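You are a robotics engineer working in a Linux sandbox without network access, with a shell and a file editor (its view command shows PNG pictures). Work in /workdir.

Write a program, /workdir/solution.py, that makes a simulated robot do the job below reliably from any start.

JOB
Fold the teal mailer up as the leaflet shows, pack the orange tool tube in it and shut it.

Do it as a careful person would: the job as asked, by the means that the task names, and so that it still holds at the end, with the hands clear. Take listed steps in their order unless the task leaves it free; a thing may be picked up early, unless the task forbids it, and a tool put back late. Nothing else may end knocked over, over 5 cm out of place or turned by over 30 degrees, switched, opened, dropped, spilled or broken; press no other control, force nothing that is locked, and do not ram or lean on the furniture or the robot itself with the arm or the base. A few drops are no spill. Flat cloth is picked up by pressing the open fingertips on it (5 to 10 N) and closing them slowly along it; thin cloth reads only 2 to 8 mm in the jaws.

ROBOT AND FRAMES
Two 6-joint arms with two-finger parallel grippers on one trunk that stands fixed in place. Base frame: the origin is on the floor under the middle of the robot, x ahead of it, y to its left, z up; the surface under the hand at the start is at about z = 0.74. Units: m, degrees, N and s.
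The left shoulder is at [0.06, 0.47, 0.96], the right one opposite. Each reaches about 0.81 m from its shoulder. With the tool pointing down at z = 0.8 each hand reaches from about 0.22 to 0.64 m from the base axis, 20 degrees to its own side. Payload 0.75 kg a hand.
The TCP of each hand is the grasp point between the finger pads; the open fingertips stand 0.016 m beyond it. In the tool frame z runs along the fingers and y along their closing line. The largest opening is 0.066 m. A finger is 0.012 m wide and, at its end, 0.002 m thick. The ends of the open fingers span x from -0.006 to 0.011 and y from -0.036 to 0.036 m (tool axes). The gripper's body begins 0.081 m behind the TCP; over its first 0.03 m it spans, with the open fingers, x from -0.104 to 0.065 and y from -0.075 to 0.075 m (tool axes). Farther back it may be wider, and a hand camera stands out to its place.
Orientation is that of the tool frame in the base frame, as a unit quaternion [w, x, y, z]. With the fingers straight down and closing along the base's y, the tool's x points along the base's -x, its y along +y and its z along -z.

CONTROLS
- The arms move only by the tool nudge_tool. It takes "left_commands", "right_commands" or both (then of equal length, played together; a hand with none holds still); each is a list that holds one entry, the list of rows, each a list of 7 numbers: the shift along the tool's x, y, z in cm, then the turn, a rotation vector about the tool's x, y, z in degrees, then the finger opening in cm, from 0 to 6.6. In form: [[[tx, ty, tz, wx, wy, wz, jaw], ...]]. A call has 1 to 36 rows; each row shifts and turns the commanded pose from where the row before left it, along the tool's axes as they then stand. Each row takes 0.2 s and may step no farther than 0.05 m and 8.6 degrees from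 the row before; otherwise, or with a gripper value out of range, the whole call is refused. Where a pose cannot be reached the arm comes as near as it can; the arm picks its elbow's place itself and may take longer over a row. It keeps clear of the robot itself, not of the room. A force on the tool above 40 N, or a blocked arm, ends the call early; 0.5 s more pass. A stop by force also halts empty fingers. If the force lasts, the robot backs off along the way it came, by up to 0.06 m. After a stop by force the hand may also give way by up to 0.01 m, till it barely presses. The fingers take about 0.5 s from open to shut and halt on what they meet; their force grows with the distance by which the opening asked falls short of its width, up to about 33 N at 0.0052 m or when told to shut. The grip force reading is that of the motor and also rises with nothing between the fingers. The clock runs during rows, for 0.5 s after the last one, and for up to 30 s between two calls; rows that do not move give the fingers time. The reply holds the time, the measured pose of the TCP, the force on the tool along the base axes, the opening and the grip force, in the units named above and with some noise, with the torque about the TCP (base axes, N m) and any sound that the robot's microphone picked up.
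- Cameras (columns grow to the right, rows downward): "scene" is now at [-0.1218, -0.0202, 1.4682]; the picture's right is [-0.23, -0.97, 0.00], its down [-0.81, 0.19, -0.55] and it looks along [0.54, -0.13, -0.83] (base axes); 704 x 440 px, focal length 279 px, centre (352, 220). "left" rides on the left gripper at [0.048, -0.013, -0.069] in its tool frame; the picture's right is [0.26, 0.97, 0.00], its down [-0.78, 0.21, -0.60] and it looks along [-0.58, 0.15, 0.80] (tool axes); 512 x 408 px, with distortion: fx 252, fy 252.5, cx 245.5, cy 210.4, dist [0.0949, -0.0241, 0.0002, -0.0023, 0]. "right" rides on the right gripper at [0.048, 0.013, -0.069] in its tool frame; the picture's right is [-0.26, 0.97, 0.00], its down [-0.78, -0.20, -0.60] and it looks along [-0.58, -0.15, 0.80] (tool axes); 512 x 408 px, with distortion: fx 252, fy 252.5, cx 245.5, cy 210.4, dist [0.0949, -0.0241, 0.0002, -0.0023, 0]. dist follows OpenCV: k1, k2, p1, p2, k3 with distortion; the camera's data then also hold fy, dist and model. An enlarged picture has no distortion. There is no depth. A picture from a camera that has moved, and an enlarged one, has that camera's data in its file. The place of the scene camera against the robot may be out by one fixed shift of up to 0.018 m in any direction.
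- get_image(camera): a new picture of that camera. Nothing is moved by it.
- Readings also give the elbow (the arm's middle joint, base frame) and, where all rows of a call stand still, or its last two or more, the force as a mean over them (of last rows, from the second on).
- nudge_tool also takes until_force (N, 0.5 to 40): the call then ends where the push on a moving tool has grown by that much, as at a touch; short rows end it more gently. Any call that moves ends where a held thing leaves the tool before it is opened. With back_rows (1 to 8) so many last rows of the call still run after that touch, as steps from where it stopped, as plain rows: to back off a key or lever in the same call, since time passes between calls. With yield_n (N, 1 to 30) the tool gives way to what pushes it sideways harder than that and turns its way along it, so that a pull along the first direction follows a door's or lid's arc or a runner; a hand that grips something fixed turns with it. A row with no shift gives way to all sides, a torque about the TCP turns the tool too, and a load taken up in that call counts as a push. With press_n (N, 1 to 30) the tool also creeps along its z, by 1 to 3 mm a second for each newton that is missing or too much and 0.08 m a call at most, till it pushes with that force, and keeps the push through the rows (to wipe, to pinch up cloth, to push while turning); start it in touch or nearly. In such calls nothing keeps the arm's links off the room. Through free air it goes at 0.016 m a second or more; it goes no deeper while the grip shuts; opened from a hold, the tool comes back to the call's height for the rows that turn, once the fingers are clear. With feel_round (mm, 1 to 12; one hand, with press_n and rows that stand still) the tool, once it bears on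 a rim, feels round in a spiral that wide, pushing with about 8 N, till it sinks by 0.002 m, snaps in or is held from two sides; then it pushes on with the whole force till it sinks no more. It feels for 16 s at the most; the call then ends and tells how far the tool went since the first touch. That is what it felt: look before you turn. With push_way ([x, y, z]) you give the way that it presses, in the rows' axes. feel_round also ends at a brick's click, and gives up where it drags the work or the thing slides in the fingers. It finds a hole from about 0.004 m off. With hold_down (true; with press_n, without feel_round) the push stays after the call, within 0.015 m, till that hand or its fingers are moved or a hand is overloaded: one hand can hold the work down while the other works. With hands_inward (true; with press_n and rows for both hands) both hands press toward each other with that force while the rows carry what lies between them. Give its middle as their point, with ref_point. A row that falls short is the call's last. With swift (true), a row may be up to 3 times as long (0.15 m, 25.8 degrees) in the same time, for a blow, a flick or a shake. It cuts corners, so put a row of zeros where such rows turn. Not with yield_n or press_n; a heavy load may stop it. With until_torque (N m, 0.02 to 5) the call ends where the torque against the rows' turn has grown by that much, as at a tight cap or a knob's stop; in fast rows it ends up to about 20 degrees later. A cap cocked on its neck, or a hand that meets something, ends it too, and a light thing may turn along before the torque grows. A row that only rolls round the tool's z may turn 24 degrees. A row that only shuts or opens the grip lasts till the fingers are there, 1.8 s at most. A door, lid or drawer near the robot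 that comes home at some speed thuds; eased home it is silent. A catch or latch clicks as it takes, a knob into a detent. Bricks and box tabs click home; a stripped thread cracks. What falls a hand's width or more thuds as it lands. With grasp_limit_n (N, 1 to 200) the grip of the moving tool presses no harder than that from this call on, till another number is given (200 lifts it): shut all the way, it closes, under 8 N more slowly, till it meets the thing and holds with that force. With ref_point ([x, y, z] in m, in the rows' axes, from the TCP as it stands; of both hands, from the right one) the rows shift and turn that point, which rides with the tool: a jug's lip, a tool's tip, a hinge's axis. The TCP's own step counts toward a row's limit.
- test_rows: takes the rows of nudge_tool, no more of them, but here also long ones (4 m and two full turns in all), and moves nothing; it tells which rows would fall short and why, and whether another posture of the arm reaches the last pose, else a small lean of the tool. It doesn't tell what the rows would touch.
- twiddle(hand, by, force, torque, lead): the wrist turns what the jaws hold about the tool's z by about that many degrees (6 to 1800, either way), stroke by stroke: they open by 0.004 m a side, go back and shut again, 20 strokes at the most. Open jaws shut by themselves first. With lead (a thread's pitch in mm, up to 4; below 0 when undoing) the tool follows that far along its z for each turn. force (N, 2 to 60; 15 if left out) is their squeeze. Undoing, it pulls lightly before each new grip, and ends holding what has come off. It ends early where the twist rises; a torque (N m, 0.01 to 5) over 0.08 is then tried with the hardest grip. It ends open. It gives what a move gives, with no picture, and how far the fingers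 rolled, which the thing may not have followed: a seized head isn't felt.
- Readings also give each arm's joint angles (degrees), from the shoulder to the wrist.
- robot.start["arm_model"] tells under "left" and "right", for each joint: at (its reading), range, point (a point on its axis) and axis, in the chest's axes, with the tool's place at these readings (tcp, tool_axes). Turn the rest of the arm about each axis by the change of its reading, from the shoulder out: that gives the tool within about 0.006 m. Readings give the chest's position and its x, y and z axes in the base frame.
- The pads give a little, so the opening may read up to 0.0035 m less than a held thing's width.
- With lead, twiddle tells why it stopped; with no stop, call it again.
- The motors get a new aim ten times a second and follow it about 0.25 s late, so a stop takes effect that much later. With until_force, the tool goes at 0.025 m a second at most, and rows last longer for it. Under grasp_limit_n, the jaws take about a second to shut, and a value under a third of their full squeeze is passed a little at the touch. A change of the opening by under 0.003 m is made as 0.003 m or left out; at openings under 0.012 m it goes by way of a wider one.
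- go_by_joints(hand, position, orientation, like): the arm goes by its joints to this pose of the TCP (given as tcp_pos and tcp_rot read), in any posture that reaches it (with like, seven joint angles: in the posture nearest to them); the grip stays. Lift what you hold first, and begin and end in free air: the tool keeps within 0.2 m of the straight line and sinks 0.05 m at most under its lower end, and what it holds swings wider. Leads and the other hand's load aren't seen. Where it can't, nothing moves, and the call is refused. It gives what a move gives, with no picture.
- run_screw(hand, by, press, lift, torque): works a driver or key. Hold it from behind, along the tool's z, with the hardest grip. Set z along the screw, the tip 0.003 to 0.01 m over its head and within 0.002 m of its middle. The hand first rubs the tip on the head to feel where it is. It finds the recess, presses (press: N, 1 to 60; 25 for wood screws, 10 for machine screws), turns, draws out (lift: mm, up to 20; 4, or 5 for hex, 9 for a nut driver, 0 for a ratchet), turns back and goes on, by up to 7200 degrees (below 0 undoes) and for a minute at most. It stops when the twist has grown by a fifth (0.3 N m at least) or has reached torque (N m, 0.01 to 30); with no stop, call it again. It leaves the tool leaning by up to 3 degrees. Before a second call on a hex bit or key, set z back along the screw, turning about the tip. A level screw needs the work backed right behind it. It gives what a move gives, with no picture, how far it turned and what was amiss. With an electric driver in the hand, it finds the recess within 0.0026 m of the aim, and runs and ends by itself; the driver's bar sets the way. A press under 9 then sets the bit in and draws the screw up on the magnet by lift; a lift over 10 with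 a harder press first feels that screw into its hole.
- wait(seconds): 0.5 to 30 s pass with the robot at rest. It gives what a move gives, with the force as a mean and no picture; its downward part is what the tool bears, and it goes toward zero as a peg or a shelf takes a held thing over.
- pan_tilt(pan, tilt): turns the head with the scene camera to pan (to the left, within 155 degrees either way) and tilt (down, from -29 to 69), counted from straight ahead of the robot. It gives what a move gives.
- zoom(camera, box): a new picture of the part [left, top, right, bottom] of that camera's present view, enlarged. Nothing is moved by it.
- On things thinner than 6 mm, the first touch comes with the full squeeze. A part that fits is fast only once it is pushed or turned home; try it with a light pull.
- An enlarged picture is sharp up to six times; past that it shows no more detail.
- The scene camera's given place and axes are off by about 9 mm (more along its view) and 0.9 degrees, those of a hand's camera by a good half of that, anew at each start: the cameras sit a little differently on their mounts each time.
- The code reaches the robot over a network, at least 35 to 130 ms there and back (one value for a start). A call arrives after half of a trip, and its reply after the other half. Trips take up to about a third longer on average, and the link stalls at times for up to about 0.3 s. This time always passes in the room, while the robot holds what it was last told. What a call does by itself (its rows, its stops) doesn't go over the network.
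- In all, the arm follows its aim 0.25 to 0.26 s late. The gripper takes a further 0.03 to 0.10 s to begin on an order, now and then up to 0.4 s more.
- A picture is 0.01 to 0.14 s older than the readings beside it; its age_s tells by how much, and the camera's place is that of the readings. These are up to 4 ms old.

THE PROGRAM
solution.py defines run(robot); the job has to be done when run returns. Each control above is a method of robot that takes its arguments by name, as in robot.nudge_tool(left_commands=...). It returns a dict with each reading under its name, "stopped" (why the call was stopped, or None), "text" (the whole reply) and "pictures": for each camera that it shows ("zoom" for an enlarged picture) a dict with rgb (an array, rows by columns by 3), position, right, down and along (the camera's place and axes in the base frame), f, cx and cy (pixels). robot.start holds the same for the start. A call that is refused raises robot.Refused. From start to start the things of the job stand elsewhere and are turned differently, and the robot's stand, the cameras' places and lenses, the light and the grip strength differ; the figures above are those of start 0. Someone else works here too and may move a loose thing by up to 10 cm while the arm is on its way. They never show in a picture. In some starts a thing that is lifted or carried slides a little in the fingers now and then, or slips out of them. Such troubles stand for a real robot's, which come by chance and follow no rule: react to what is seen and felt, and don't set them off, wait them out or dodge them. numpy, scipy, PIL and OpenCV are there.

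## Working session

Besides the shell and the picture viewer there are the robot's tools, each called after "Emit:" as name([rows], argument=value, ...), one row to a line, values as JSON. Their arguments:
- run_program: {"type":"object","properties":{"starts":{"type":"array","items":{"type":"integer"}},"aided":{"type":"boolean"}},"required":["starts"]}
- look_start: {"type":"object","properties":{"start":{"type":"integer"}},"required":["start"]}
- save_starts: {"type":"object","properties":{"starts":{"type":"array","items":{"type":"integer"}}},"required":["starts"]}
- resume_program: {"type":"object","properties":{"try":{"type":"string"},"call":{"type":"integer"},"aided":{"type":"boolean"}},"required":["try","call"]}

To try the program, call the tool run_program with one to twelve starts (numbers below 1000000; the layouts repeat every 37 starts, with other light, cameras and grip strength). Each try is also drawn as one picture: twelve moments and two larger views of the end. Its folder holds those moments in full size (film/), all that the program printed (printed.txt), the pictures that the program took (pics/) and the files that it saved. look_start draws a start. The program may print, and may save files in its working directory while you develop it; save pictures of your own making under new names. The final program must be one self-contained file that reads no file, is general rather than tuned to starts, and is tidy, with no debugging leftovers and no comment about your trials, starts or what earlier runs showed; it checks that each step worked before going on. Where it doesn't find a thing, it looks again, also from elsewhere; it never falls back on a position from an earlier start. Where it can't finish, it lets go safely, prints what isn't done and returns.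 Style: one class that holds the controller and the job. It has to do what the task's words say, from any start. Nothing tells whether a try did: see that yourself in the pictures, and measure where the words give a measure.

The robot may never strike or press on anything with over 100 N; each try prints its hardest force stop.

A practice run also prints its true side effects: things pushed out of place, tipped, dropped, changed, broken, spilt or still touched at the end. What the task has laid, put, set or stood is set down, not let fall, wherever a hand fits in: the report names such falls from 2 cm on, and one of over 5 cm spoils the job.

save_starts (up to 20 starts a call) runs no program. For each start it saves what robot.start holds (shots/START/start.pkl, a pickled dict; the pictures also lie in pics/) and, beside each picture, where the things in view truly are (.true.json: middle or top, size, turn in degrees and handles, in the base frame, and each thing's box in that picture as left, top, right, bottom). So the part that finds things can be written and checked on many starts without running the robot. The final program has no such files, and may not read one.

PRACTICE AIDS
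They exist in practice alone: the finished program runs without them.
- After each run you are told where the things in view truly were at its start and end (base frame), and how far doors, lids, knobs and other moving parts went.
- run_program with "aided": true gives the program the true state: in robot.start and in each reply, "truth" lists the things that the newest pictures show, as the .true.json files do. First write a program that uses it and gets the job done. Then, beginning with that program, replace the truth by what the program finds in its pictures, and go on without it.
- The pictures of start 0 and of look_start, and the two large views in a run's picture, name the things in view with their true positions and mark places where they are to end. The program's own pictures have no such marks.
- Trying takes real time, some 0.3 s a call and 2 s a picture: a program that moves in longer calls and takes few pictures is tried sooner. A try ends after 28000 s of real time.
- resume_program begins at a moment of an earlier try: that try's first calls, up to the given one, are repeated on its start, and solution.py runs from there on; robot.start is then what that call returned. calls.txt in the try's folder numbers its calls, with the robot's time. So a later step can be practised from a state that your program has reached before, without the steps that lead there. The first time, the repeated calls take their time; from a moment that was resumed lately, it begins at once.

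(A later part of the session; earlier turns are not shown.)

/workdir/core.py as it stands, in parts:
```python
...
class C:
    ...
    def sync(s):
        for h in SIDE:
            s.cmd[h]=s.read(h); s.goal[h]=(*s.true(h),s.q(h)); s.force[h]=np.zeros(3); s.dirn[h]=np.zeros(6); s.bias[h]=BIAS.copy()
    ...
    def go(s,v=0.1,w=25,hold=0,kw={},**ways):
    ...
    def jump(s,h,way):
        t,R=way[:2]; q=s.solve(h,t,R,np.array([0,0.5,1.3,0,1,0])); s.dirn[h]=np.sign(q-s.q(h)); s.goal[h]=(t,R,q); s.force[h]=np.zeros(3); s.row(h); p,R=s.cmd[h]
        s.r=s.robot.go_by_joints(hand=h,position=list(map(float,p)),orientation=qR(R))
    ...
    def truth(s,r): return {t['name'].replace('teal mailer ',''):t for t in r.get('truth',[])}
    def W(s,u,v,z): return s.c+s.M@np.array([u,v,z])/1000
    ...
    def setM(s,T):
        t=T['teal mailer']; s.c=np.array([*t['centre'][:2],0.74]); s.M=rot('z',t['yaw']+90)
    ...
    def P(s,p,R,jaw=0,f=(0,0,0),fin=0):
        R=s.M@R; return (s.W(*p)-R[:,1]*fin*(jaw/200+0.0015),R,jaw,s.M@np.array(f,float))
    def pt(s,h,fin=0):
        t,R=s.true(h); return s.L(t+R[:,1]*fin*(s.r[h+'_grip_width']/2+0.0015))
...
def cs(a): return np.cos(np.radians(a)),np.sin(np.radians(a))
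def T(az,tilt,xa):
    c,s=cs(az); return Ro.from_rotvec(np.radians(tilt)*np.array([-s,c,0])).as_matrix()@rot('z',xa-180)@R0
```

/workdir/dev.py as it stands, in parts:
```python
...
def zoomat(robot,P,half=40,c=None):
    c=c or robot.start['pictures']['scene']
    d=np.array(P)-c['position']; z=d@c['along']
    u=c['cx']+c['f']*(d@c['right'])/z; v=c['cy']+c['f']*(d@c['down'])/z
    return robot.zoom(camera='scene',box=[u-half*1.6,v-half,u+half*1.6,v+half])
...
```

Emit:
run_program(starts=[18], aided=true)

```text
start 18: the program ran to its end; ended at 21 s after 15 calls; force stops 0; side effects: mailer lid is still touched; picture: runs/022_start18/film.png
truly, at the start (base frame, m): teal mailer middle [0.322, -0.048, 0.741], turned -89.0 degrees; orange tool tube middle [0.538, 0.152, 0.753], turned -7.0 degrees; teal mailer inside top [0.326, -0.048, 0.743], turned -89.0 degrees; teal mailer right back ear middle [0.406, -0.161, 0.741], turned to 0.0 degrees (shut 90.0, open 0.0); teal mailer right wall top middle [0.325, -0.198, 0.741], turned to 0.0 degrees (shut 90.0, open 0.0); teal mailer right outer wall middle [0.325, -0.168, 0.741], turned to -0.0 degrees (shut 90.0, open 0.0); teal mailer right inner wall middle [0.326, -0.228, 0.741], turned to 0.0 degrees (shut 90.0, open 0.0); teal mailer left wall top middle [0.319, 0.101, 0.741], turned to 0.0 degrees (shut 90.0, open 0.0); teal mailer left inner wall middle [0.319, 0.131, 0.741], turned to 0.0 degrees (shut 90.0, open 0.0); teal mailer left outer wall middle [0.32, 0.072, 0.741], turned to -0.0 degrees (shut 90.0, open 0.0); teal mailer right lid wing middle [0.49, -0.146, 0.741], turned to 0.0 degrees (shut 90.0, open 0.0); teal mailer right front ear middle [0.243, -0.165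, 0.741], turned to -0.0 degrees (shut 90.0, open 0.0); teal mailer left back ear middle [0.402, 0.068, 0.741], turned to 0.0 degrees (shut 90.0, open 0.0); teal mailer back wall middle [0.406, -0.047, 0.741], turned to -0.0 degrees (shut 90.0, open 0.0); teal mailer left front ear middle [0.238, 0.065, 0.741], turned to -0.0 degrees (shut 90.0, open 0.0); teal mailer lid middle [0.487, -0.045, 0.741], turned to -0.0 degrees (shut 90.0, open 0.0)
truly, at the end (base frame, m): teal mailer middle [0.323, -0.048, 0.742], turned -89.0 degrees; orange tool tube middle [0.538, 0.152, 0.753], turned -7.0 degrees; teal mailer inside top [0.327, -0.048, 0.743], turned -89.0 degrees; teal mailer right lid wing middle [0.491, -0.146, 0.742], turned to 2.3 degrees (shut 90.0, open 0.0); teal mailer lid middle [0.488, -0.045, 0.741], turned to 0.0 degrees (shut 90.0, open 0.0); teal mailer left lid wing middle [0.487, 0.057, 0.742], turned to 0.2 degrees (shut 90.0, open 0.0); teal mailer tuck flap middle [0.566, -0.043, 0.741], turned to 0.1 degrees (shut 90.0, open 0.0); teal mailer back wall middle [0.407, -0.046, 0.741], turned to -0.0 degrees (shut 90.0, open 0.0); teal mailer right back ear middle [0.408, -0.161, 0.742], turned to 0.0 degrees (shut 90.0, open 0.0); teal mailer left back ear middle [0.403, 0.068, 0.742], turned to 0.1 degrees (shut 90.0, open 0.0); teal mailer right outer wall middle [0.326, -0.168, 0.742], turned to -0.0 degrees (shut 90.0, open 0.0); teal mailer right wall top middle [0.327, -0.198, 0.742], turned to -0.0 degrees (shut 90.0, open 0.0); teal mailer left outer wall middle [0.321, 0.072, 0.742], turned to 0.0 degrees (shut 90.0, open 0.0); teal mailer right inner wall middle [0.327, -0.227, 0.742], turned to -0.0 degrees (shut 90.0, open 0.0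); teal mailer left wall top middle [0.32, 0.102, 0.742], turned to -0.0 degrees (shut 90.0, open 0.0); teal mailer left inner wall middle [0.319, 0.131, 0.742], turned to -0.0 degrees (shut 90.0, open 0.0)
truly, parts that move: teal mailer right back ear turns from 90 (shut) to 0 (open) degrees: 0 at the start, 0 to 0 on the way, 0 at the end; teal mailer right wall top turns from 90 (shut) to 0 (open) degrees: 0 at the start, 0 to 0 on the way, -0 at the end; teal mailer right outer wall turns from 90 (shut) to 0 (open) degrees: -0 at the start, -0 to -0 on the way, -0 at the end; teal mailer right inner wall turns from 90 (shut) to 0 (open) degrees: 0 at the start, 0 to 0 on the way, -0 at the end; teal mailer left wall top turns from 90 (shut) to 0 (open) degrees: 0 at the start, 0 to 0 on the way, -0 at the end; teal mailer left inner wall turns from 90 (shut) to 0 (open) degrees: 0 at the start, 0 to 0 on the way, -0 at the end; teal mailer left outer wall turns from 90 (shut) to 0 (open) degrees: -0 at the start, -0 to -0 on the way, 0 at the end; teal mailer right lid wing turns from 90 (shut) to 0 (open) degrees: 0 at the start, 0 to 7.4 on the way, 2.3 at the end
lift [ 6.1 -0.3 -2.1 -0.4 -2.4  5.1]
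55 | rlw=2 | M [ 1. -0.  2.] -89.0 0 | l:[171.9  31.5   4.7] F[-7.   7.9 19.2] r:[170.7 -74.   47.6] F[ 0.4 -0.4 -2.6]
rel | rlw=2 | M [ 1. -0.  2.] -89.0 0 | l:[172.   31.4   4.7] F[-6.2  7.  19.3] r:[ 170.8 -126.4   21. ] F[0.6 0.4 1.2]
grip | rlw=2 | M [ 1. -0.  2.] -89.0 0 | l:[172.   31.3   4.6] F[-6.1  7.5 19.8] r:[ 172.4 -100.7   18.9] F[-1.9 -0.9  1.1]
0.0
```

```bash
cd /workdir && cat > solution.py <<'E'
import sys; sys.path.insert(0,'/workdir')
from core import *
def run(robot):
    c=s=C(robot); c.setM(c.truth(robot.start)); P=c.P
    c.off['left']=np.radians([-0.1,0,-0.1,1.1,0,0.77]); c.off['right']=np.radians([0,-0.8,1.7,1.5,-3,5.67]); c.sync()
    RL=T(110,35,180); U=175; h='right'; L=44.5
    c.jump('right',P((U,-140,150),T(-90,10,180),6.6,fin=-1)); c.jump('left',P((U,50,150),RL))
    c.go(left=[P((U,50,12),RL)],hold=1)
    c.go(v=0.03,hold=2,left=[P((U,50,2),RL),P((U,50,2),RL,0,(0,0,-14))])
    for tilt,f in [(25,9),(10,9),(4,9),(25,14),(10,14),(4,14),(40,12)]*2:
        o=np.array([0,-1.,0]); up=np.array([0,0,1.]); H=np.array([U,-82.5,0.]); R=T(-90,tilt,180); fin=-1
        F=lambda r,z,fi=0,fz=0: s.P(H+o*r+up*z,R,6.6,-o*fi+up*fz,fin)
        def rz(): p=s.pt(h,fin); return np.array([(p-H)@o,p[2]])
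        s.go(hold=1,**{h:[F(L+8,10)]}); s.go(v=0.03,hold=2,**{h:[F(L+6,2),F(L+5,-2,0,-3)]}); r0,z0=rz()
        s.go(v=0.02,hold=2,**{h:[F(L-1.5,z0-0.8,4,-1),F(L-1.5,z0-0.8,f,0)]}); r1,z1=rz(); f1=s.M.T@s.r[h+'_contact_force']
        A=lambda a,f: F((r1-1.5)*cs(a)[0]+1.5*cs(a)[1],z0+1.5+(r1-1.5)*cs(a)[1]-1.5*cs(a)[0],f*cs(a)[0],-f*cs(a)[1])
        s.go(v=0.03,hold=1,**{h:[A(4,f),A(9,f),A(14,f),A(20,f)]}); r2,z2=rz()
        t=s.truth(zoomat(robot,s.W(U,-115,5),14,s.cam))
        print(tilt,f,np.round([r0-L,z0,r1-L,z1,np.hypot(r2,z2-z0)-L,z2],1),f1.round(0),(s.M.T@s.r[h+'_contact_force']).round(0),t['right lid wing']['now'])
        s.go(v=0.05,**{h:[F(L+8,z2)]})
        if t['right lid wing']['now']>5:
            s.go(v=0.08,**{h:[F(L+8,25),F(L-8,25),F(L-8,2),F(L-8,2,0,-3)]},hold=6); s.go(**{h:[F(L-8,12)]})
E
```

```text
(no output)
```

Emit:
run_program(starts=[18], aided=true)

```text
start 18: the program ran to its end; ended at 176 s after 116 calls; force stops 0; side effects: mailer lid is still touched; picture: runs/023_start18/film.png
truly, at the start (base frame, m): teal mailer middle [0.322, -0.048, 0.741], turned -89.0 degrees; orange tool tube middle [0.538, 0.152, 0.753], turned -7.0 degrees; teal mailer inside top [0.326, -0.048, 0.743], turned -89.0 degrees; teal mailer right back ear middle [0.406, -0.161, 0.741], turned to 0.0 degrees (shut 90.0, open 0.0); teal mailer right wall top middle [0.325, -0.198, 0.741], turned to 0.0 degrees (shut 90.0, open 0.0); teal mailer right outer wall middle [0.325, -0.168, 0.741], turned to -0.0 degrees (shut 90.0, open 0.0); teal mailer right inner wall middle [0.326, -0.228, 0.741], turned to 0.0 degrees (shut 90.0, open 0.0); teal mailer left wall top middle [0.319, 0.101, 0.741], turned to 0.0 degrees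 (shut 90.0, open 0.0); teal mailer left inner wall middle [0.319, 0.131, 0.741], turned to 0.0 degrees (shut 90.0, open 0.0); teal mailer left outer wall middle [0.32, 0.072, 0.741], turned to -0.0 degrees (shut 90.0, open 0.0); teal mailer right lid wing middle [0.49, -0.146, 0.741], turned to 0.0 degrees (shut 90.0, open 0.0); teal mailer right front ear middle [0.243, -0.165, 0.741], turned to -0.0 degrees (shut 90.0, open 0.0); teal mailer left back ear middle [0.402, 0.068, 0.741], turned to 0.0 degrees (shut 90.0, open 0.0); teal mailer back wall middle [0.406, -0.047, 0.741], turned to -0.0 degrees (shut 90.0, open 0.0); teal mailer left front ear middle [0.238, 0.065, 0.741], turned to -0.0 degrees (shut 90.0, open 0.0); teal mailer lid middle [0.487, -0.045, 0.741], turned to -0.0 degrees (shut 90.0, open 0.0)
truly, at the end (base frame, m): teal mailer middle [0.332, -0.05, 0.742], turned -87.0 degrees; orange tool tube middle [0.538, 0.152, 0.753], turned -7.0 degrees; teal mailer inside top [0.336, -0.05, 0.743], turned -87.0 degrees; teal mailer right lid wing middle [0.502, -0.136, 0.755], turned to 46.8 degrees (shut 90.0, open 0.0); teal mailer left lid wing middle [0.492, 0.06, 0.742], turned to 0.6 degrees (shut 90.0, open 0.0); teal mailer lid middle [0.496, -0.041, 0.741], turned to 0.0 degrees (shut 90.0, open 0.0); teal mailer tuck flap middle [0.574, -0.037, 0.742], turned to 0.3 degrees (shut 90.0, open 0.0); teal mailer right back ear middle [0.419, -0.16, 0.742], turned to 0.2 degrees (shut 90.0, open 0.0); teal mailer back wall middle [0.415, -0.046, 0.741], turned to -0.1 degrees (shut 90.0, open 0.0); teal mailer left back ear middle [0.407, 0.069, 0.742], turned to 0.7 degrees (shut 90.0, open 0.0); teal mailer right outer wall middle [0.338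, -0.17, 0.742], turned to -0.0 degrees (shut 90.0, open 0.0); teal mailer right wall top middle [0.34, -0.2, 0.742], turned to -0.0 degrees (shut 90.0, open 0.0); teal mailer left outer wall middle [0.325, 0.07, 0.742], turned to 0.5 degrees (shut 90.0, open 0.0); teal mailer right inner wall middle [0.341, -0.229, 0.742], turned to -0.0 degrees (shut 90.0, open 0.0); teal mailer left wall top middle [0.324, 0.1, 0.742], turned to -0.0 degrees (shut 90.0, open 0.0); teal mailer left inner wall middle [0.322, 0.129, 0.742], turned to -0.0 degrees (shut 90.0, open 0.0)
truly, parts that move: teal mailer right back ear turns from 90 (shut) to 0 (open) degrees: 0 at the start, 0 to 0.2 on the way, 0.2 at the end; teal mailer right wall top turns from 90 (shut) to 0 (open) degrees: 0 at the start, 0 to 0 on the way, -0 at the end; teal mailer right outer wall turns from 90 (shut) to 0 (open) degrees: -0 at the start, -0 to -0 on the way, -0 at the end; teal mailer right inner wall turns from 90 (shut) to 0 (open) degrees: 0 at the start, 0 to 0 on the way, -0 at the end; teal mailer left wall top turns from 90 (shut) to 0 (open) degrees: 0 at the start, 0 to 0 on the way, -0 at the end; teal mailer left inner wall turns from 90 (shut) to 0 (open) degrees: 0 at the start, 0 to 0 on the way, -0 at the end; teal mailer left outer wall turns from 90 (shut) to 0 (open) degrees: -0 at the start, -0 to 0.5 on the way, 0.5 at the end; teal mailer right lid wing turns from 90 (shut) to 0 (open) degrees: 0 at the start, -0.1 to 86.2 on the way, 46.8 at the end
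25 9 [ 5.3 -0.3 -0.7 -0.4 -1.1 13. ] [ -8. -17.   2.] [  1. -12.  -1.] 18.5
10 9 [ 6.6 -0.6 -1.6 -0.7 -1.9 11.6] [ -5. -16.   2.] [ -1. -12.  -1.] 19.3
4 9 [ 5.9 -0.7 -1.7 -0.7 -2.4 10.3] [ -2. -16.   4.] [ -0. -12.  -0.] 18.9
OFF right [ 10.4 -21.1  -2.8]
25 14 [  7.7  -0.3  -2.1  -0.4 -21.   15.6] [ -5. -22.   2.] [ 1. -3. -2.] 51.7
OFF right [  8.7 -24.5  -7.9]
10 14 [  4.   -0.4  -4.4   0.7 -21.6  19.1] [ -5. -22.   4.] [ 3. -2. -1.] 64.1
OFF right [ 1.7 -8.9 -5.1]
OFF right [ 11.8 -28.3  -7.4]
4 14 [  5.2  -0.8 -10.4   2.8 -27.5  16. ] [-10. -21.   7.] [-0. -5. -2.] 77.9
OFF right [  9.9 -22.8  -4.1]
OFF right [  7.2 -14.5   2.1]
40 12 [  6.2  -0.6 -24.9   2.2 -39.6   3.4] [-4. -2.  1.] [ 3. -2. -6.] 54.7
OFF right [  8.4 -20.   -4. ]
OFF right [  8.2 -15.1  -1.1]
25 9 [  5.1  -0.5 -22.    1.9 -35.4   7.3] [-1. -1.  2.] [-0. -2. -4.] 60.4
OFF right [  5.5 -20.6  -5.9]
OFF right [  8.  -17.5  -2.3]
10 9 [  5.9  -0.4 -22.4   3.4 -35.9   7.9] [-4. -5.  0.] [-2. -3. -4.] 73.0
OFF right [  7.2 -20.7  -5.4]
OFF right [  9.7 -17.2  -1. ]
4 9 [  5.7  -0.6 -22.4   2.8 -37.1   6.3] [-5. -4.  1.] [ 1. -1. -3.] 75.6
OFF right [ 13.3 -29.2  -4.2]
OFF right [  7.8 -10.9   0.6]
25 14 [  6.8  -0.1 -31.3   2.1 -41.5   2.8] [-3. -3.  1.] [ -3. -12.  -6.] 66.8
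OFF right [ 14.6 -31.3  -6.9]
OFF right [  8.1 -11.5  -2. ]
10 14 [  4.9  -0.4 -33.2   3.8 -39.6   4. ] [-3. -4.  2.] [ -6. -15.  -6.] 80.1
OFF right [ 15.4 -32.3  -4.6]
OFF right [  9.2 -12.6  -0.8]
4 14 [  3.2  -0.4 -34.1   1.4 -39.8   2.6] [ 0. -2.  1.] [ -6. -16.  -7.] 86.2
OFF right [ 10.5 -23.9  -4.6]
OFF right [  8.4 -15.2   1.9]
40 12 [  7.6  -0.4 -26.1   2.7 -40.7   3.4] [-3. -3.  0.] [-2. -2. -6.] 59.2
```

```bash
cd /workdir; ls; cat core.py; cat dev.py; cat kin.py
```

```text
__pycache__
cal.pkl
core.py
dev.py
flat.png
kin.py
last.sh
m.png
mont.py
o.txt
pics
plot.py
runs
shots
solution.py
start0
t1.py
t2.py
t3.py
t4.py
t5.py
t6.py
t7.py
t8.py
vis.py
from dev import *
from kin import *
import glob
TIPX=0.0047; TIP=np.array([TIPX,0,0.016])
BIAS=np.zeros(6)
def lead(h,q,dirn):
    p,R,ax,pt=fk(h,q,True); o=np.cross(ax[1],[0,0,1]); e=pt[2]-SH[h]; w=pt[3]-SH[h]
    g=9.81*o@(0.88*e+1.44*w+0.103*R[:,2]-0.014*R[:,0])
    return np.radians(np.array([-0.02,-0.175*g,-0.35,0.05,-0.17,-0.08])+dirn*[0.12,0.52+0.075*g,0.42,0.15,0.18,0.15])
KP=np.array([130,220,250,35,125,10.])
SIDE={'left':1,'right':-1}
def sag(h,q):
    p,R,ax,pt=fk(h,q,True); return np.radians([0,0,0,0,0,-5.5*ax[5]@np.cross(-0.034*R[:,0],[0,0,-4.12])])
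class C:
    def __init__(s,robot):
        s.robot=robot; s.r=robot.start; s.off={h:np.zeros(6) for h in SIDE}; s.shift={h:np.zeros(3) for h in SIDE}
        s.cmd={}; s.force={}; s.goal={}; s.dirn={}; s.bias={}; s.jaw={h:6.6 for h in SIDE}
        s.cam=robot.start['pictures']['scene']
        s.sync()
    def save(s,name):
        d=dict(s.__dict__); d.pop('robot'); pickle.dump(d,open(name+'.pkl','wb')); print('SAVE',name,s.r['t'])
    @classmethod
    def load(k,robot,path):
        s=k.__new__(k); s.__dict__.update(pickle.load(open(path,'rb'))); s.robot=robot; return s
    def read(s,h): return np.array(s.r[h+'_tcp_pos']),Rq(s.r[h+'_tcp_rot'])
    def q(s,h):
        q=qread(s.r,h); k=ik(h,*s.read(h),q)
        return q if k is None or abs(k-q).max()>0.02 else k
    def true(s,h,q=None):
        q=s.q(h) if q is None else q; p,R=fk(h,q+s.off[h]+sag(h,q)); return p+s.shift[h]+R@TIP,R
    def solve(s,h,tip,R,near):
        q=ik(h,tip-R@TIP-s.shift[h],R,near)
        if not ok(q): raise RuntimeError(f'{h} out of reach {tip} {q}')
        return q-s.off[h]-sag(h,q)
    def sync(s):
        for h in SIDE:
            s.cmd[h]=s.read(h); s.goal[h]=(*s.true(h),s.q(h)); s.force[h]=np.zeros(3); s.dirn[h]=np.zeros(6); s.bias[h]=BIAS.copy()
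    def plan(s,h,way,v,w):
        t,R,q=s.goal[h]; j=s.jaw[h]; f=s.force[h]; segs=[]
        for e in way:
            t2,R2,j2,f2=(*e,None,None,None)[:4]
            t2=t if t2 is None else np.array(t2,float); R2=R if R2 is None else R2; j2=j if j2 is None else j2; f2=np.zeros(3) if f2 is None else np.array(f2,float)
            d=Ro.from_matrix(R.T@R2).as_rotvec()
            n=max(1,int(np.ceil(max(np.linalg.norm(t2-t)/(v*0.2),np.degrees(np.linalg.norm(d))/(w*0.2),np.linalg.norm(f2-f)/6)-1e-6)))
            segs.append((t,R,t2,d,j2,f,f2,n)); t,R,j,f=t2,R2,j2,f2
        return segs
    def go(s,v=0.1,w=25,hold=0,kw={},**ways):
        S={h:s.plan(h,way,v,w) for h,way in ways.items()}
        if len({len(a) for a in S.values()})==1:
            ns=[max(a[i][-1] for a in S.values()) for i in range(len(next(iter(S.values()))))]
            S={h:[(*g[:-1],n) for g,n in zip(a,ns)] for h,a in S.items()}
        P={h:[(t+(t2-t)*k/n,R@Ro.from_rotvec(d*k/n).as_matrix(),j,f+(f2-f)*k/n) for t,R,t2,d,j,f,f2,n in a for k in range(1,n+1)] for h,a in S.items()}
        n=max(len(a) for a in P.values())+hold
        for h in P: P[h]+=[P[h][-1]]*(n-len(P[h]))
        for i in range(0,n,36):
            args={}
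            for h in P:
                rows=[]
                for t,R,j,f in P[h][i:i+36]:
                    q=s.solve(h,t,R,s.goal[h][2]); s.dirn[h]=np.clip(s.dirn[h]+(q-s.goal[h][2])/0.002,-1,1); s.goal[h]=(t,R,q); s.jaw[h]=j; s.force[h]=f
                    rows.append(s.row(h))
                args[h+'_commands']=[rows]
            s.r=s.robot.nudge_tool(**args,**kw)
            if s.r['stopped']:
                print('STOP',s.r['stopped'][:80])
                if 'measured' in s.r['stopped']: s.sync()
                break
            tx=s.r['text'].split('\n')[0]
            if 'short' in tx or 'near' in tx or 'clear' in tx: print('TEXT',tx[:300])
        for h in P:
            if np.linalg.norm(s.err(h))>0.006: print('OFF',h,(1000*s.M.T@s.err(h)).round(1))
        return s.r
    def row(s,h):
        t,_,q=s.goal[h]
        p,R=fk(h,q+s.bias[h]+lead(h,q,s.dirn[h])+jac(h,q,t)[:3].T@s.force[h]/KP); p0,R1=s.cmd[h]; s.cmd[h]=(p,R)
        return [float(a) for a in (*(100*R1.T@(p-p0)),*rv(R1.T@R),s.jaw[h])]
    def jump(s,h,way):
        t,R=way[:2]; q=s.solve(h,t,R,np.array([0,0.5,1.3,0,1,0])); s.dirn[h]=np.sign(q-s.q(h)); s.goal[h]=(t,R,q); s.force[h]=np.zeros(3); s.row(h); p,R=s.cmd[h]
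        s.r=s.robot.go_by_joints(hand=h,position=list(map(float,p)),orientation=qR(R))
    def err(s,h): return s.goal[h][0]-s.true(h)[0]
    def settle(s,*hs,tol=0.001,n=5):
        for k in range(n):
            bad=[h for h in hs if np.linalg.norm(s.err(h))>tol]
            if not bad: break
            args={}
            for h in bad:
                e=s.goal[h][2]-s.q(h); e=np.clip(e,-0.03,0.03)
                d0=s.dirn[h].copy(); s.dirn[h]=np.clip(d0+e/0.003,-1,1); s.bias[h]+=0.7*e
                args[h+'_commands']=[[s.row(h),s.row(h)]]
            s.r=s.robot.nudge_tool(**args)
        return k
    # ---- dev helpers
    def truth(s,r): return {t['name'].replace('teal mailer ',''):t for t in r.get('truth',[])}
    def W(s,u,v,z): return s.c+s.M@np.array([u,v,z])/1000
    def L(s,p): return 1000*s.M.T@(p-s.c)
    def setM(s,T):
        t=T['teal mailer']; s.c=np.array([*t['centre'][:2],0.74]); s.M=rot('z',t['yaw']+90)
    def st(s,h): return f"{h[0]}:{s.L(s.true(h)[0]).round(1)} F{(s.M.T@s.r.get(h+'_mean force',s.r[h+'_contact_force'])).round(1)}"
    def look(s,tag='',at=(30,0,30),half=60,hs=('left','right')):
        r=zoomat(s.robot,s.W(*at),half,s.cam); T=s.truth(r)
        ab=lambda k:''.join(w[0] for w in k.split())
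        m=T.get('teal mailer')
        print(tag,'|',' '.join(f"{ab(k)}={t['now']:.0f}" for k,t in sorted(T.items()) if abs(t.get('now',0))>0.5), '| M',*(() if not m else (s.L(np.array(m['centre'])).round(0),m['yaw'],m['tilt'])),'|',*[s.st(h) for h in hs])
        return T
    def P(s,p,R,jaw=0,f=(0,0,0),fin=0):
        R=s.M@R; return (s.W(*p)-R[:,1]*fin*(jaw/200+0.0015),R,jaw,s.M@np.array(f,float))
    def pt(s,h,fin=0):
        t,R=s.true(h); return s.L(t+R[:,1]*fin*(s.r[h+'_grip_width']/2+0.0015))
    def pr(s,tag,h,fin=0): print(tag,s.pt(h,fin).round(1),(s.M.T@s.r[h+'_contact_force']).round(1))
    def lift(s,h,hinge,out,L,tilt,amax,xa=None,tries=3):
        o=np.array([*cs(out),0]); up=np.array([0,0,1.]); H=np.array([*hinge,0.]); xa=out-90 if h=='right' else out+90; R=T(out,tilt,xa); fin=np.sign(R[:,1]@o)
        F=lambda r,z,fi=0,fz=0: s.P(H+o*r+up*z,R,6.6,-o*fi+up*fz,fin)
        def rz(): p=s.pt(h,fin); return np.array([(p-H)@o,p[2]])
        for k in range(tries):
            s.go(hold=1,**{h:[F(L+8,10)]}); s.go(v=0.03,hold=2,**{h:[F(L+6,2),F(L+5,-2,0,-3)]}); r0,z0=rz()
            s.go(v=0.02,hold=2,**{h:[F(L-1.5,z0-0.8,4,-1),F(L-1.5,z0-0.8,9,0)]}); r1,z1=rz()
            A=lambda a,f: F((r1-1.5)*cs(a)[0]+1.5*cs(a)[1],z0+1.5+(r1-1.5)*cs(a)[1]-1.5*cs(a)[0],f*cs(a)[0],-f*cs(a)[1])
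            s.go(v=0.02,hold=1,**{h:[A(4,8),A(9,8)]}); r2,z2=rz()
            print('lift',np.round([r0-L,z0,r1-L,z1,r2-L,z2],1))
            if np.hypot(r2,z2-z0)>r1-2.5: break
        s.go(v=0.03,hold=1,**{h:[A(a,np.interp(a,[10,55],[7,2])) for a in np.linspace(18,amax,5)]})
def cs(a): return np.cos(np.radians(a)),np.sin(np.radians(a))
def T(az,tilt,xa):
    c,s=cs(az); return Ro.from_rotvec(np.radians(tilt)*np.array([-s,c,0])).as_matrix()@rot('z',xa-180)@R0
import numpy as np, time, os, sys, pickle, cv2
from scipy.spatial.transform import Rotation as Ro, Slerp
def Rq(q): return Ro.from_quat([q[1],q[2],q[3],q[0]]).as_matrix()
def qR(R):
    q=Ro.from_matrix(R).as_quat(); return [float(q[3]),float(q[0]),float(q[1]),float(q[2])]
def rot(ax,deg): return Ro.from_euler(ax,deg,degrees=True).as_matrix()
def rv(R): return np.degrees(Ro.from_matrix(R).as_rotvec())
R0=np.diag([-1.,1,-1])
np.set_printoptions(precision=4,suppress=True,linewidth=200)
def zoomat(robot,P,half=40,c=None):
    c=c or robot.start['pictures']['scene']
    d=np.array(P)-c['position']; z=d@c['along']
    u=c['cx']+c['f']*(d@c['right'])/z; v=c['cy']+c['f']*(d@c['down'])/z
    return robot.zoom(camera='scene',box=[u-half*1.6,v-half,u+half*1.6,v+half])
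def load(png):
    import json
    d=json.load(open(png[:-4]+'.json')); d={k:(np.array(v) if isinstance(v,list) else v) for k,v in d.items()}
    d['rgb']=cv2.imread(png)[:,:,::-1].copy(); return d

TIP=np.array([0.0025,0,0.016])
def frame(z,x):
    z=np.array(z,float); z/=np.linalg.norm(z); x=np.array(x,float); x-=z*(x@z); x/=np.linalg.norm(x)
    return np.c_[x,np.cross(z,x),z]
class Ctl:
    def __init__(s,robot):
        s.robot=robot; s.r=robot.start; s.cmd={}
        for h in('left','right'):
            s.cmd[h]=[np.array(s.r[h+'_tcp_pos']),Rq(s.r[h+'_tcp_rot']),6.6]
        s.cam=robot.start['pictures'].get('scene') if robot.start.get('pictures') else None
    def read(s,h): return np.array(s.r[h+'_tcp_pos']),Rq(s.r[h+'_tcp_rot'])
    def tip(s,h):
        p,R=s.read(h); return p+R@TIP
    def jump(s,h,tip,R):
        p=np.array(tip)-R@TIP
        s.r=s.robot.go_by_joints(hand=h,position=[float(a) for a in p],orientation=qR(R)); s.cmd[h][:2]=p,R
    def rows(s,h,way,v,w):
        p,R,j=s.cmd[h]; t=p+R@TIP; out=[]
        for t2,R2,j2 in way:
            t2=t if t2 is None else np.array(t2,float); R2=R if R2 is None else R2; j2=j if j2 is None else j2
            d=Ro.from_matrix(R.T@R2).as_rotvec()
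            n=max(1,int(np.ceil(max(np.linalg.norm(t2-t)/(v*0.2),np.degrees(np.linalg.norm(d))/(w*0.2))-1e-6)))
            for k in range(1,n+1):
                Rk=R@Ro.from_rotvec(d*k/n).as_matrix(); out.append((t+(t2-t)*k/n-Rk@TIP,Rk,j2))
            t,R,j=t2,R2,j2
        return out
    def go(s,v=0.1,w=35,hold=0,kw={},**ways):
        P={h:s.rows(h,way,v,w) for h,way in ways.items()}
        n=max(len(a) for a in P.values())+hold
        for h in P: P[h]+= [P[h][-1]]*(n-len(P[h]))
        for i in range(0,n,36):
            args={}
            for h in P:
                rows=[]
                for p,R,j in P[h][i:i+36]:
                    p0,R1,_=s.cmd[h]
                    rows.append([float(a) for a in (*(100*R1.T@(p-p0)),*rv(R1.T@R),j)]); s.cmd[h]=[p,R,j]
                args[h+'_commands']=[rows]
            s.r=s.robot.nudge_tool(**args,**kw)
            if s.r['stopped']: print('STOP',s.r['stopped']); break
        return s.r
    def truth(s,r): return {t['name'].replace('teal mailer ',''):t for t in r.get('truth',[])}
    def setM(s,r):
        t=s.truth(r)['teal mailer']; s.c=np.array([*t['centre'][:2],0.74]); s.M=rot('z',t['yaw']+90)
    def W(s,u,v,z): return s.c+s.M@np.array([u,v,z])/1000
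    def L(s,p): return 1000*s.M.T@(p-s.c)
    def look(s,tag='',at=(30,0,30),half=60,hs=('left','right')):
        r=zoomat(s.robot,s.W(*at),half,s.cam); T=s.truth(r)
        ab=lambda k:''.join(w[0] for w in k.split())
        m=T.get('teal mailer')
        print(tag,'|',' '.join(f"{ab(k)}={t['now']:.0f}" for k,t in sorted(T.items()) if 'now' in t), '| M',m and (s.L(np.array(m['centre'])).round(0),m['yaw'],m['tilt']),
          '|',' '.join(f"{h[0]}:{s.L(s.tip(h)).round(1)} F{(s.M.T@s.r[h+'_contact_force']).round(1)}" for h in hs))
        return T
import numpy as np
from scipy.spatial.transform import Rotation as Ro
def Rx(a): c,s=np.cos(a),np.sin(a); return np.array([[1,0,0],[0,c,-s],[0,s,c]])
def Ry(a): c,s=np.cos(a),np.sin(a); return np.array([[c,0,s],[0,1,0],[-s,0,c]])
def Rz(a): c,s=np.cos(a),np.sin(a); return np.array([[c,-s,0],[s,c,0],[0,0,1]])
SH={'left':np.array([0.06,0.47,0.96]),'right':np.array([0.06,-0.47,0.96])}
SG={'left':np.array([-1,1,1,-1,1,-1.]),'right':np.ones(6)}
F=np.array([[0,0,1],[0,1,0],[-1,0,0.]])
LO=np.radians([-175,-104,2,-175,-105,-175]); HI=np.radians([175,70,178,175,126,175])
LT=0.2
def qread(r,h):
    a=r[h+'_joint angles']; return np.radians([a[0],a[1],a[3],a[4],a[5],a[6]])*SG[h]
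def fk(h,q,full=False):
    p0=SH[h]; A=Rz(q[0]); B=A@Ry(q[1]); e=p0+B@[0.06,0,0.3]
    C=B@Ry(q[2]-np.pi/2); w=e+C[:,0]*0.3; D=C@Rx(q[3]); E=D@Ry(q[4]); G=E@Rx(q[5]); p=w+LT*G[:,0]; R=G@F
    if not full: return p,R
    ax=np.array([A[:,2],B[:,1],C[:,1],C[:,0],D[:,1],E[:,0]]); pt=np.array([p0,p0,e,w,w,w])
    return p,R,ax,pt
def jac(h,q,P=None):
    p,R,ax,pt=fk(h,q,True); P=p if P is None else P
    return np.vstack([np.cross(ax,P-pt).T,ax.T])
def ik(h,p,R,near=None):
    w=p-LT*R[:,2]-SH[h]; q1=np.arctan2(w[1],w[0]); r=np.hypot(w[0],w[1]); d=np.linalg.norm(w); a=np.hypot(.06,.3); b=.3
    if d>a+b: return None
    g=np.arccos((a*a+d*d-b*b)/(2*a*d)); el=np.pi-np.arccos((a*a+b*b-d*d)/(2*a*b)); o=np.arctan2(.06,.3)
    q2=np.arctan2(r,w[2])-g-o; q3=el+o
    C=Rz(q1)@Ry(q2+q3-np.pi/2); N=C.T@R@F.T
    q5=np.arccos(np.clip(N[0,0],-1,1)); q4=np.arctan2(N[1,0],-N[2,0]); q6=np.arctan2(N[0,1],N[0,2])
    S=[np.array([q1,q2,q3,q4,q5,q6]),np.array([q1,q2,q3,q4-np.pi*np.sign(q4),-q5,q6-np.pi*np.sign(q6)])]
    return S[0] if near is None else min(S,key=lambda s:np.abs(s-near).sum())
def ok(q): return q is not None and (q>LO).all() and (q<HI).all()
```

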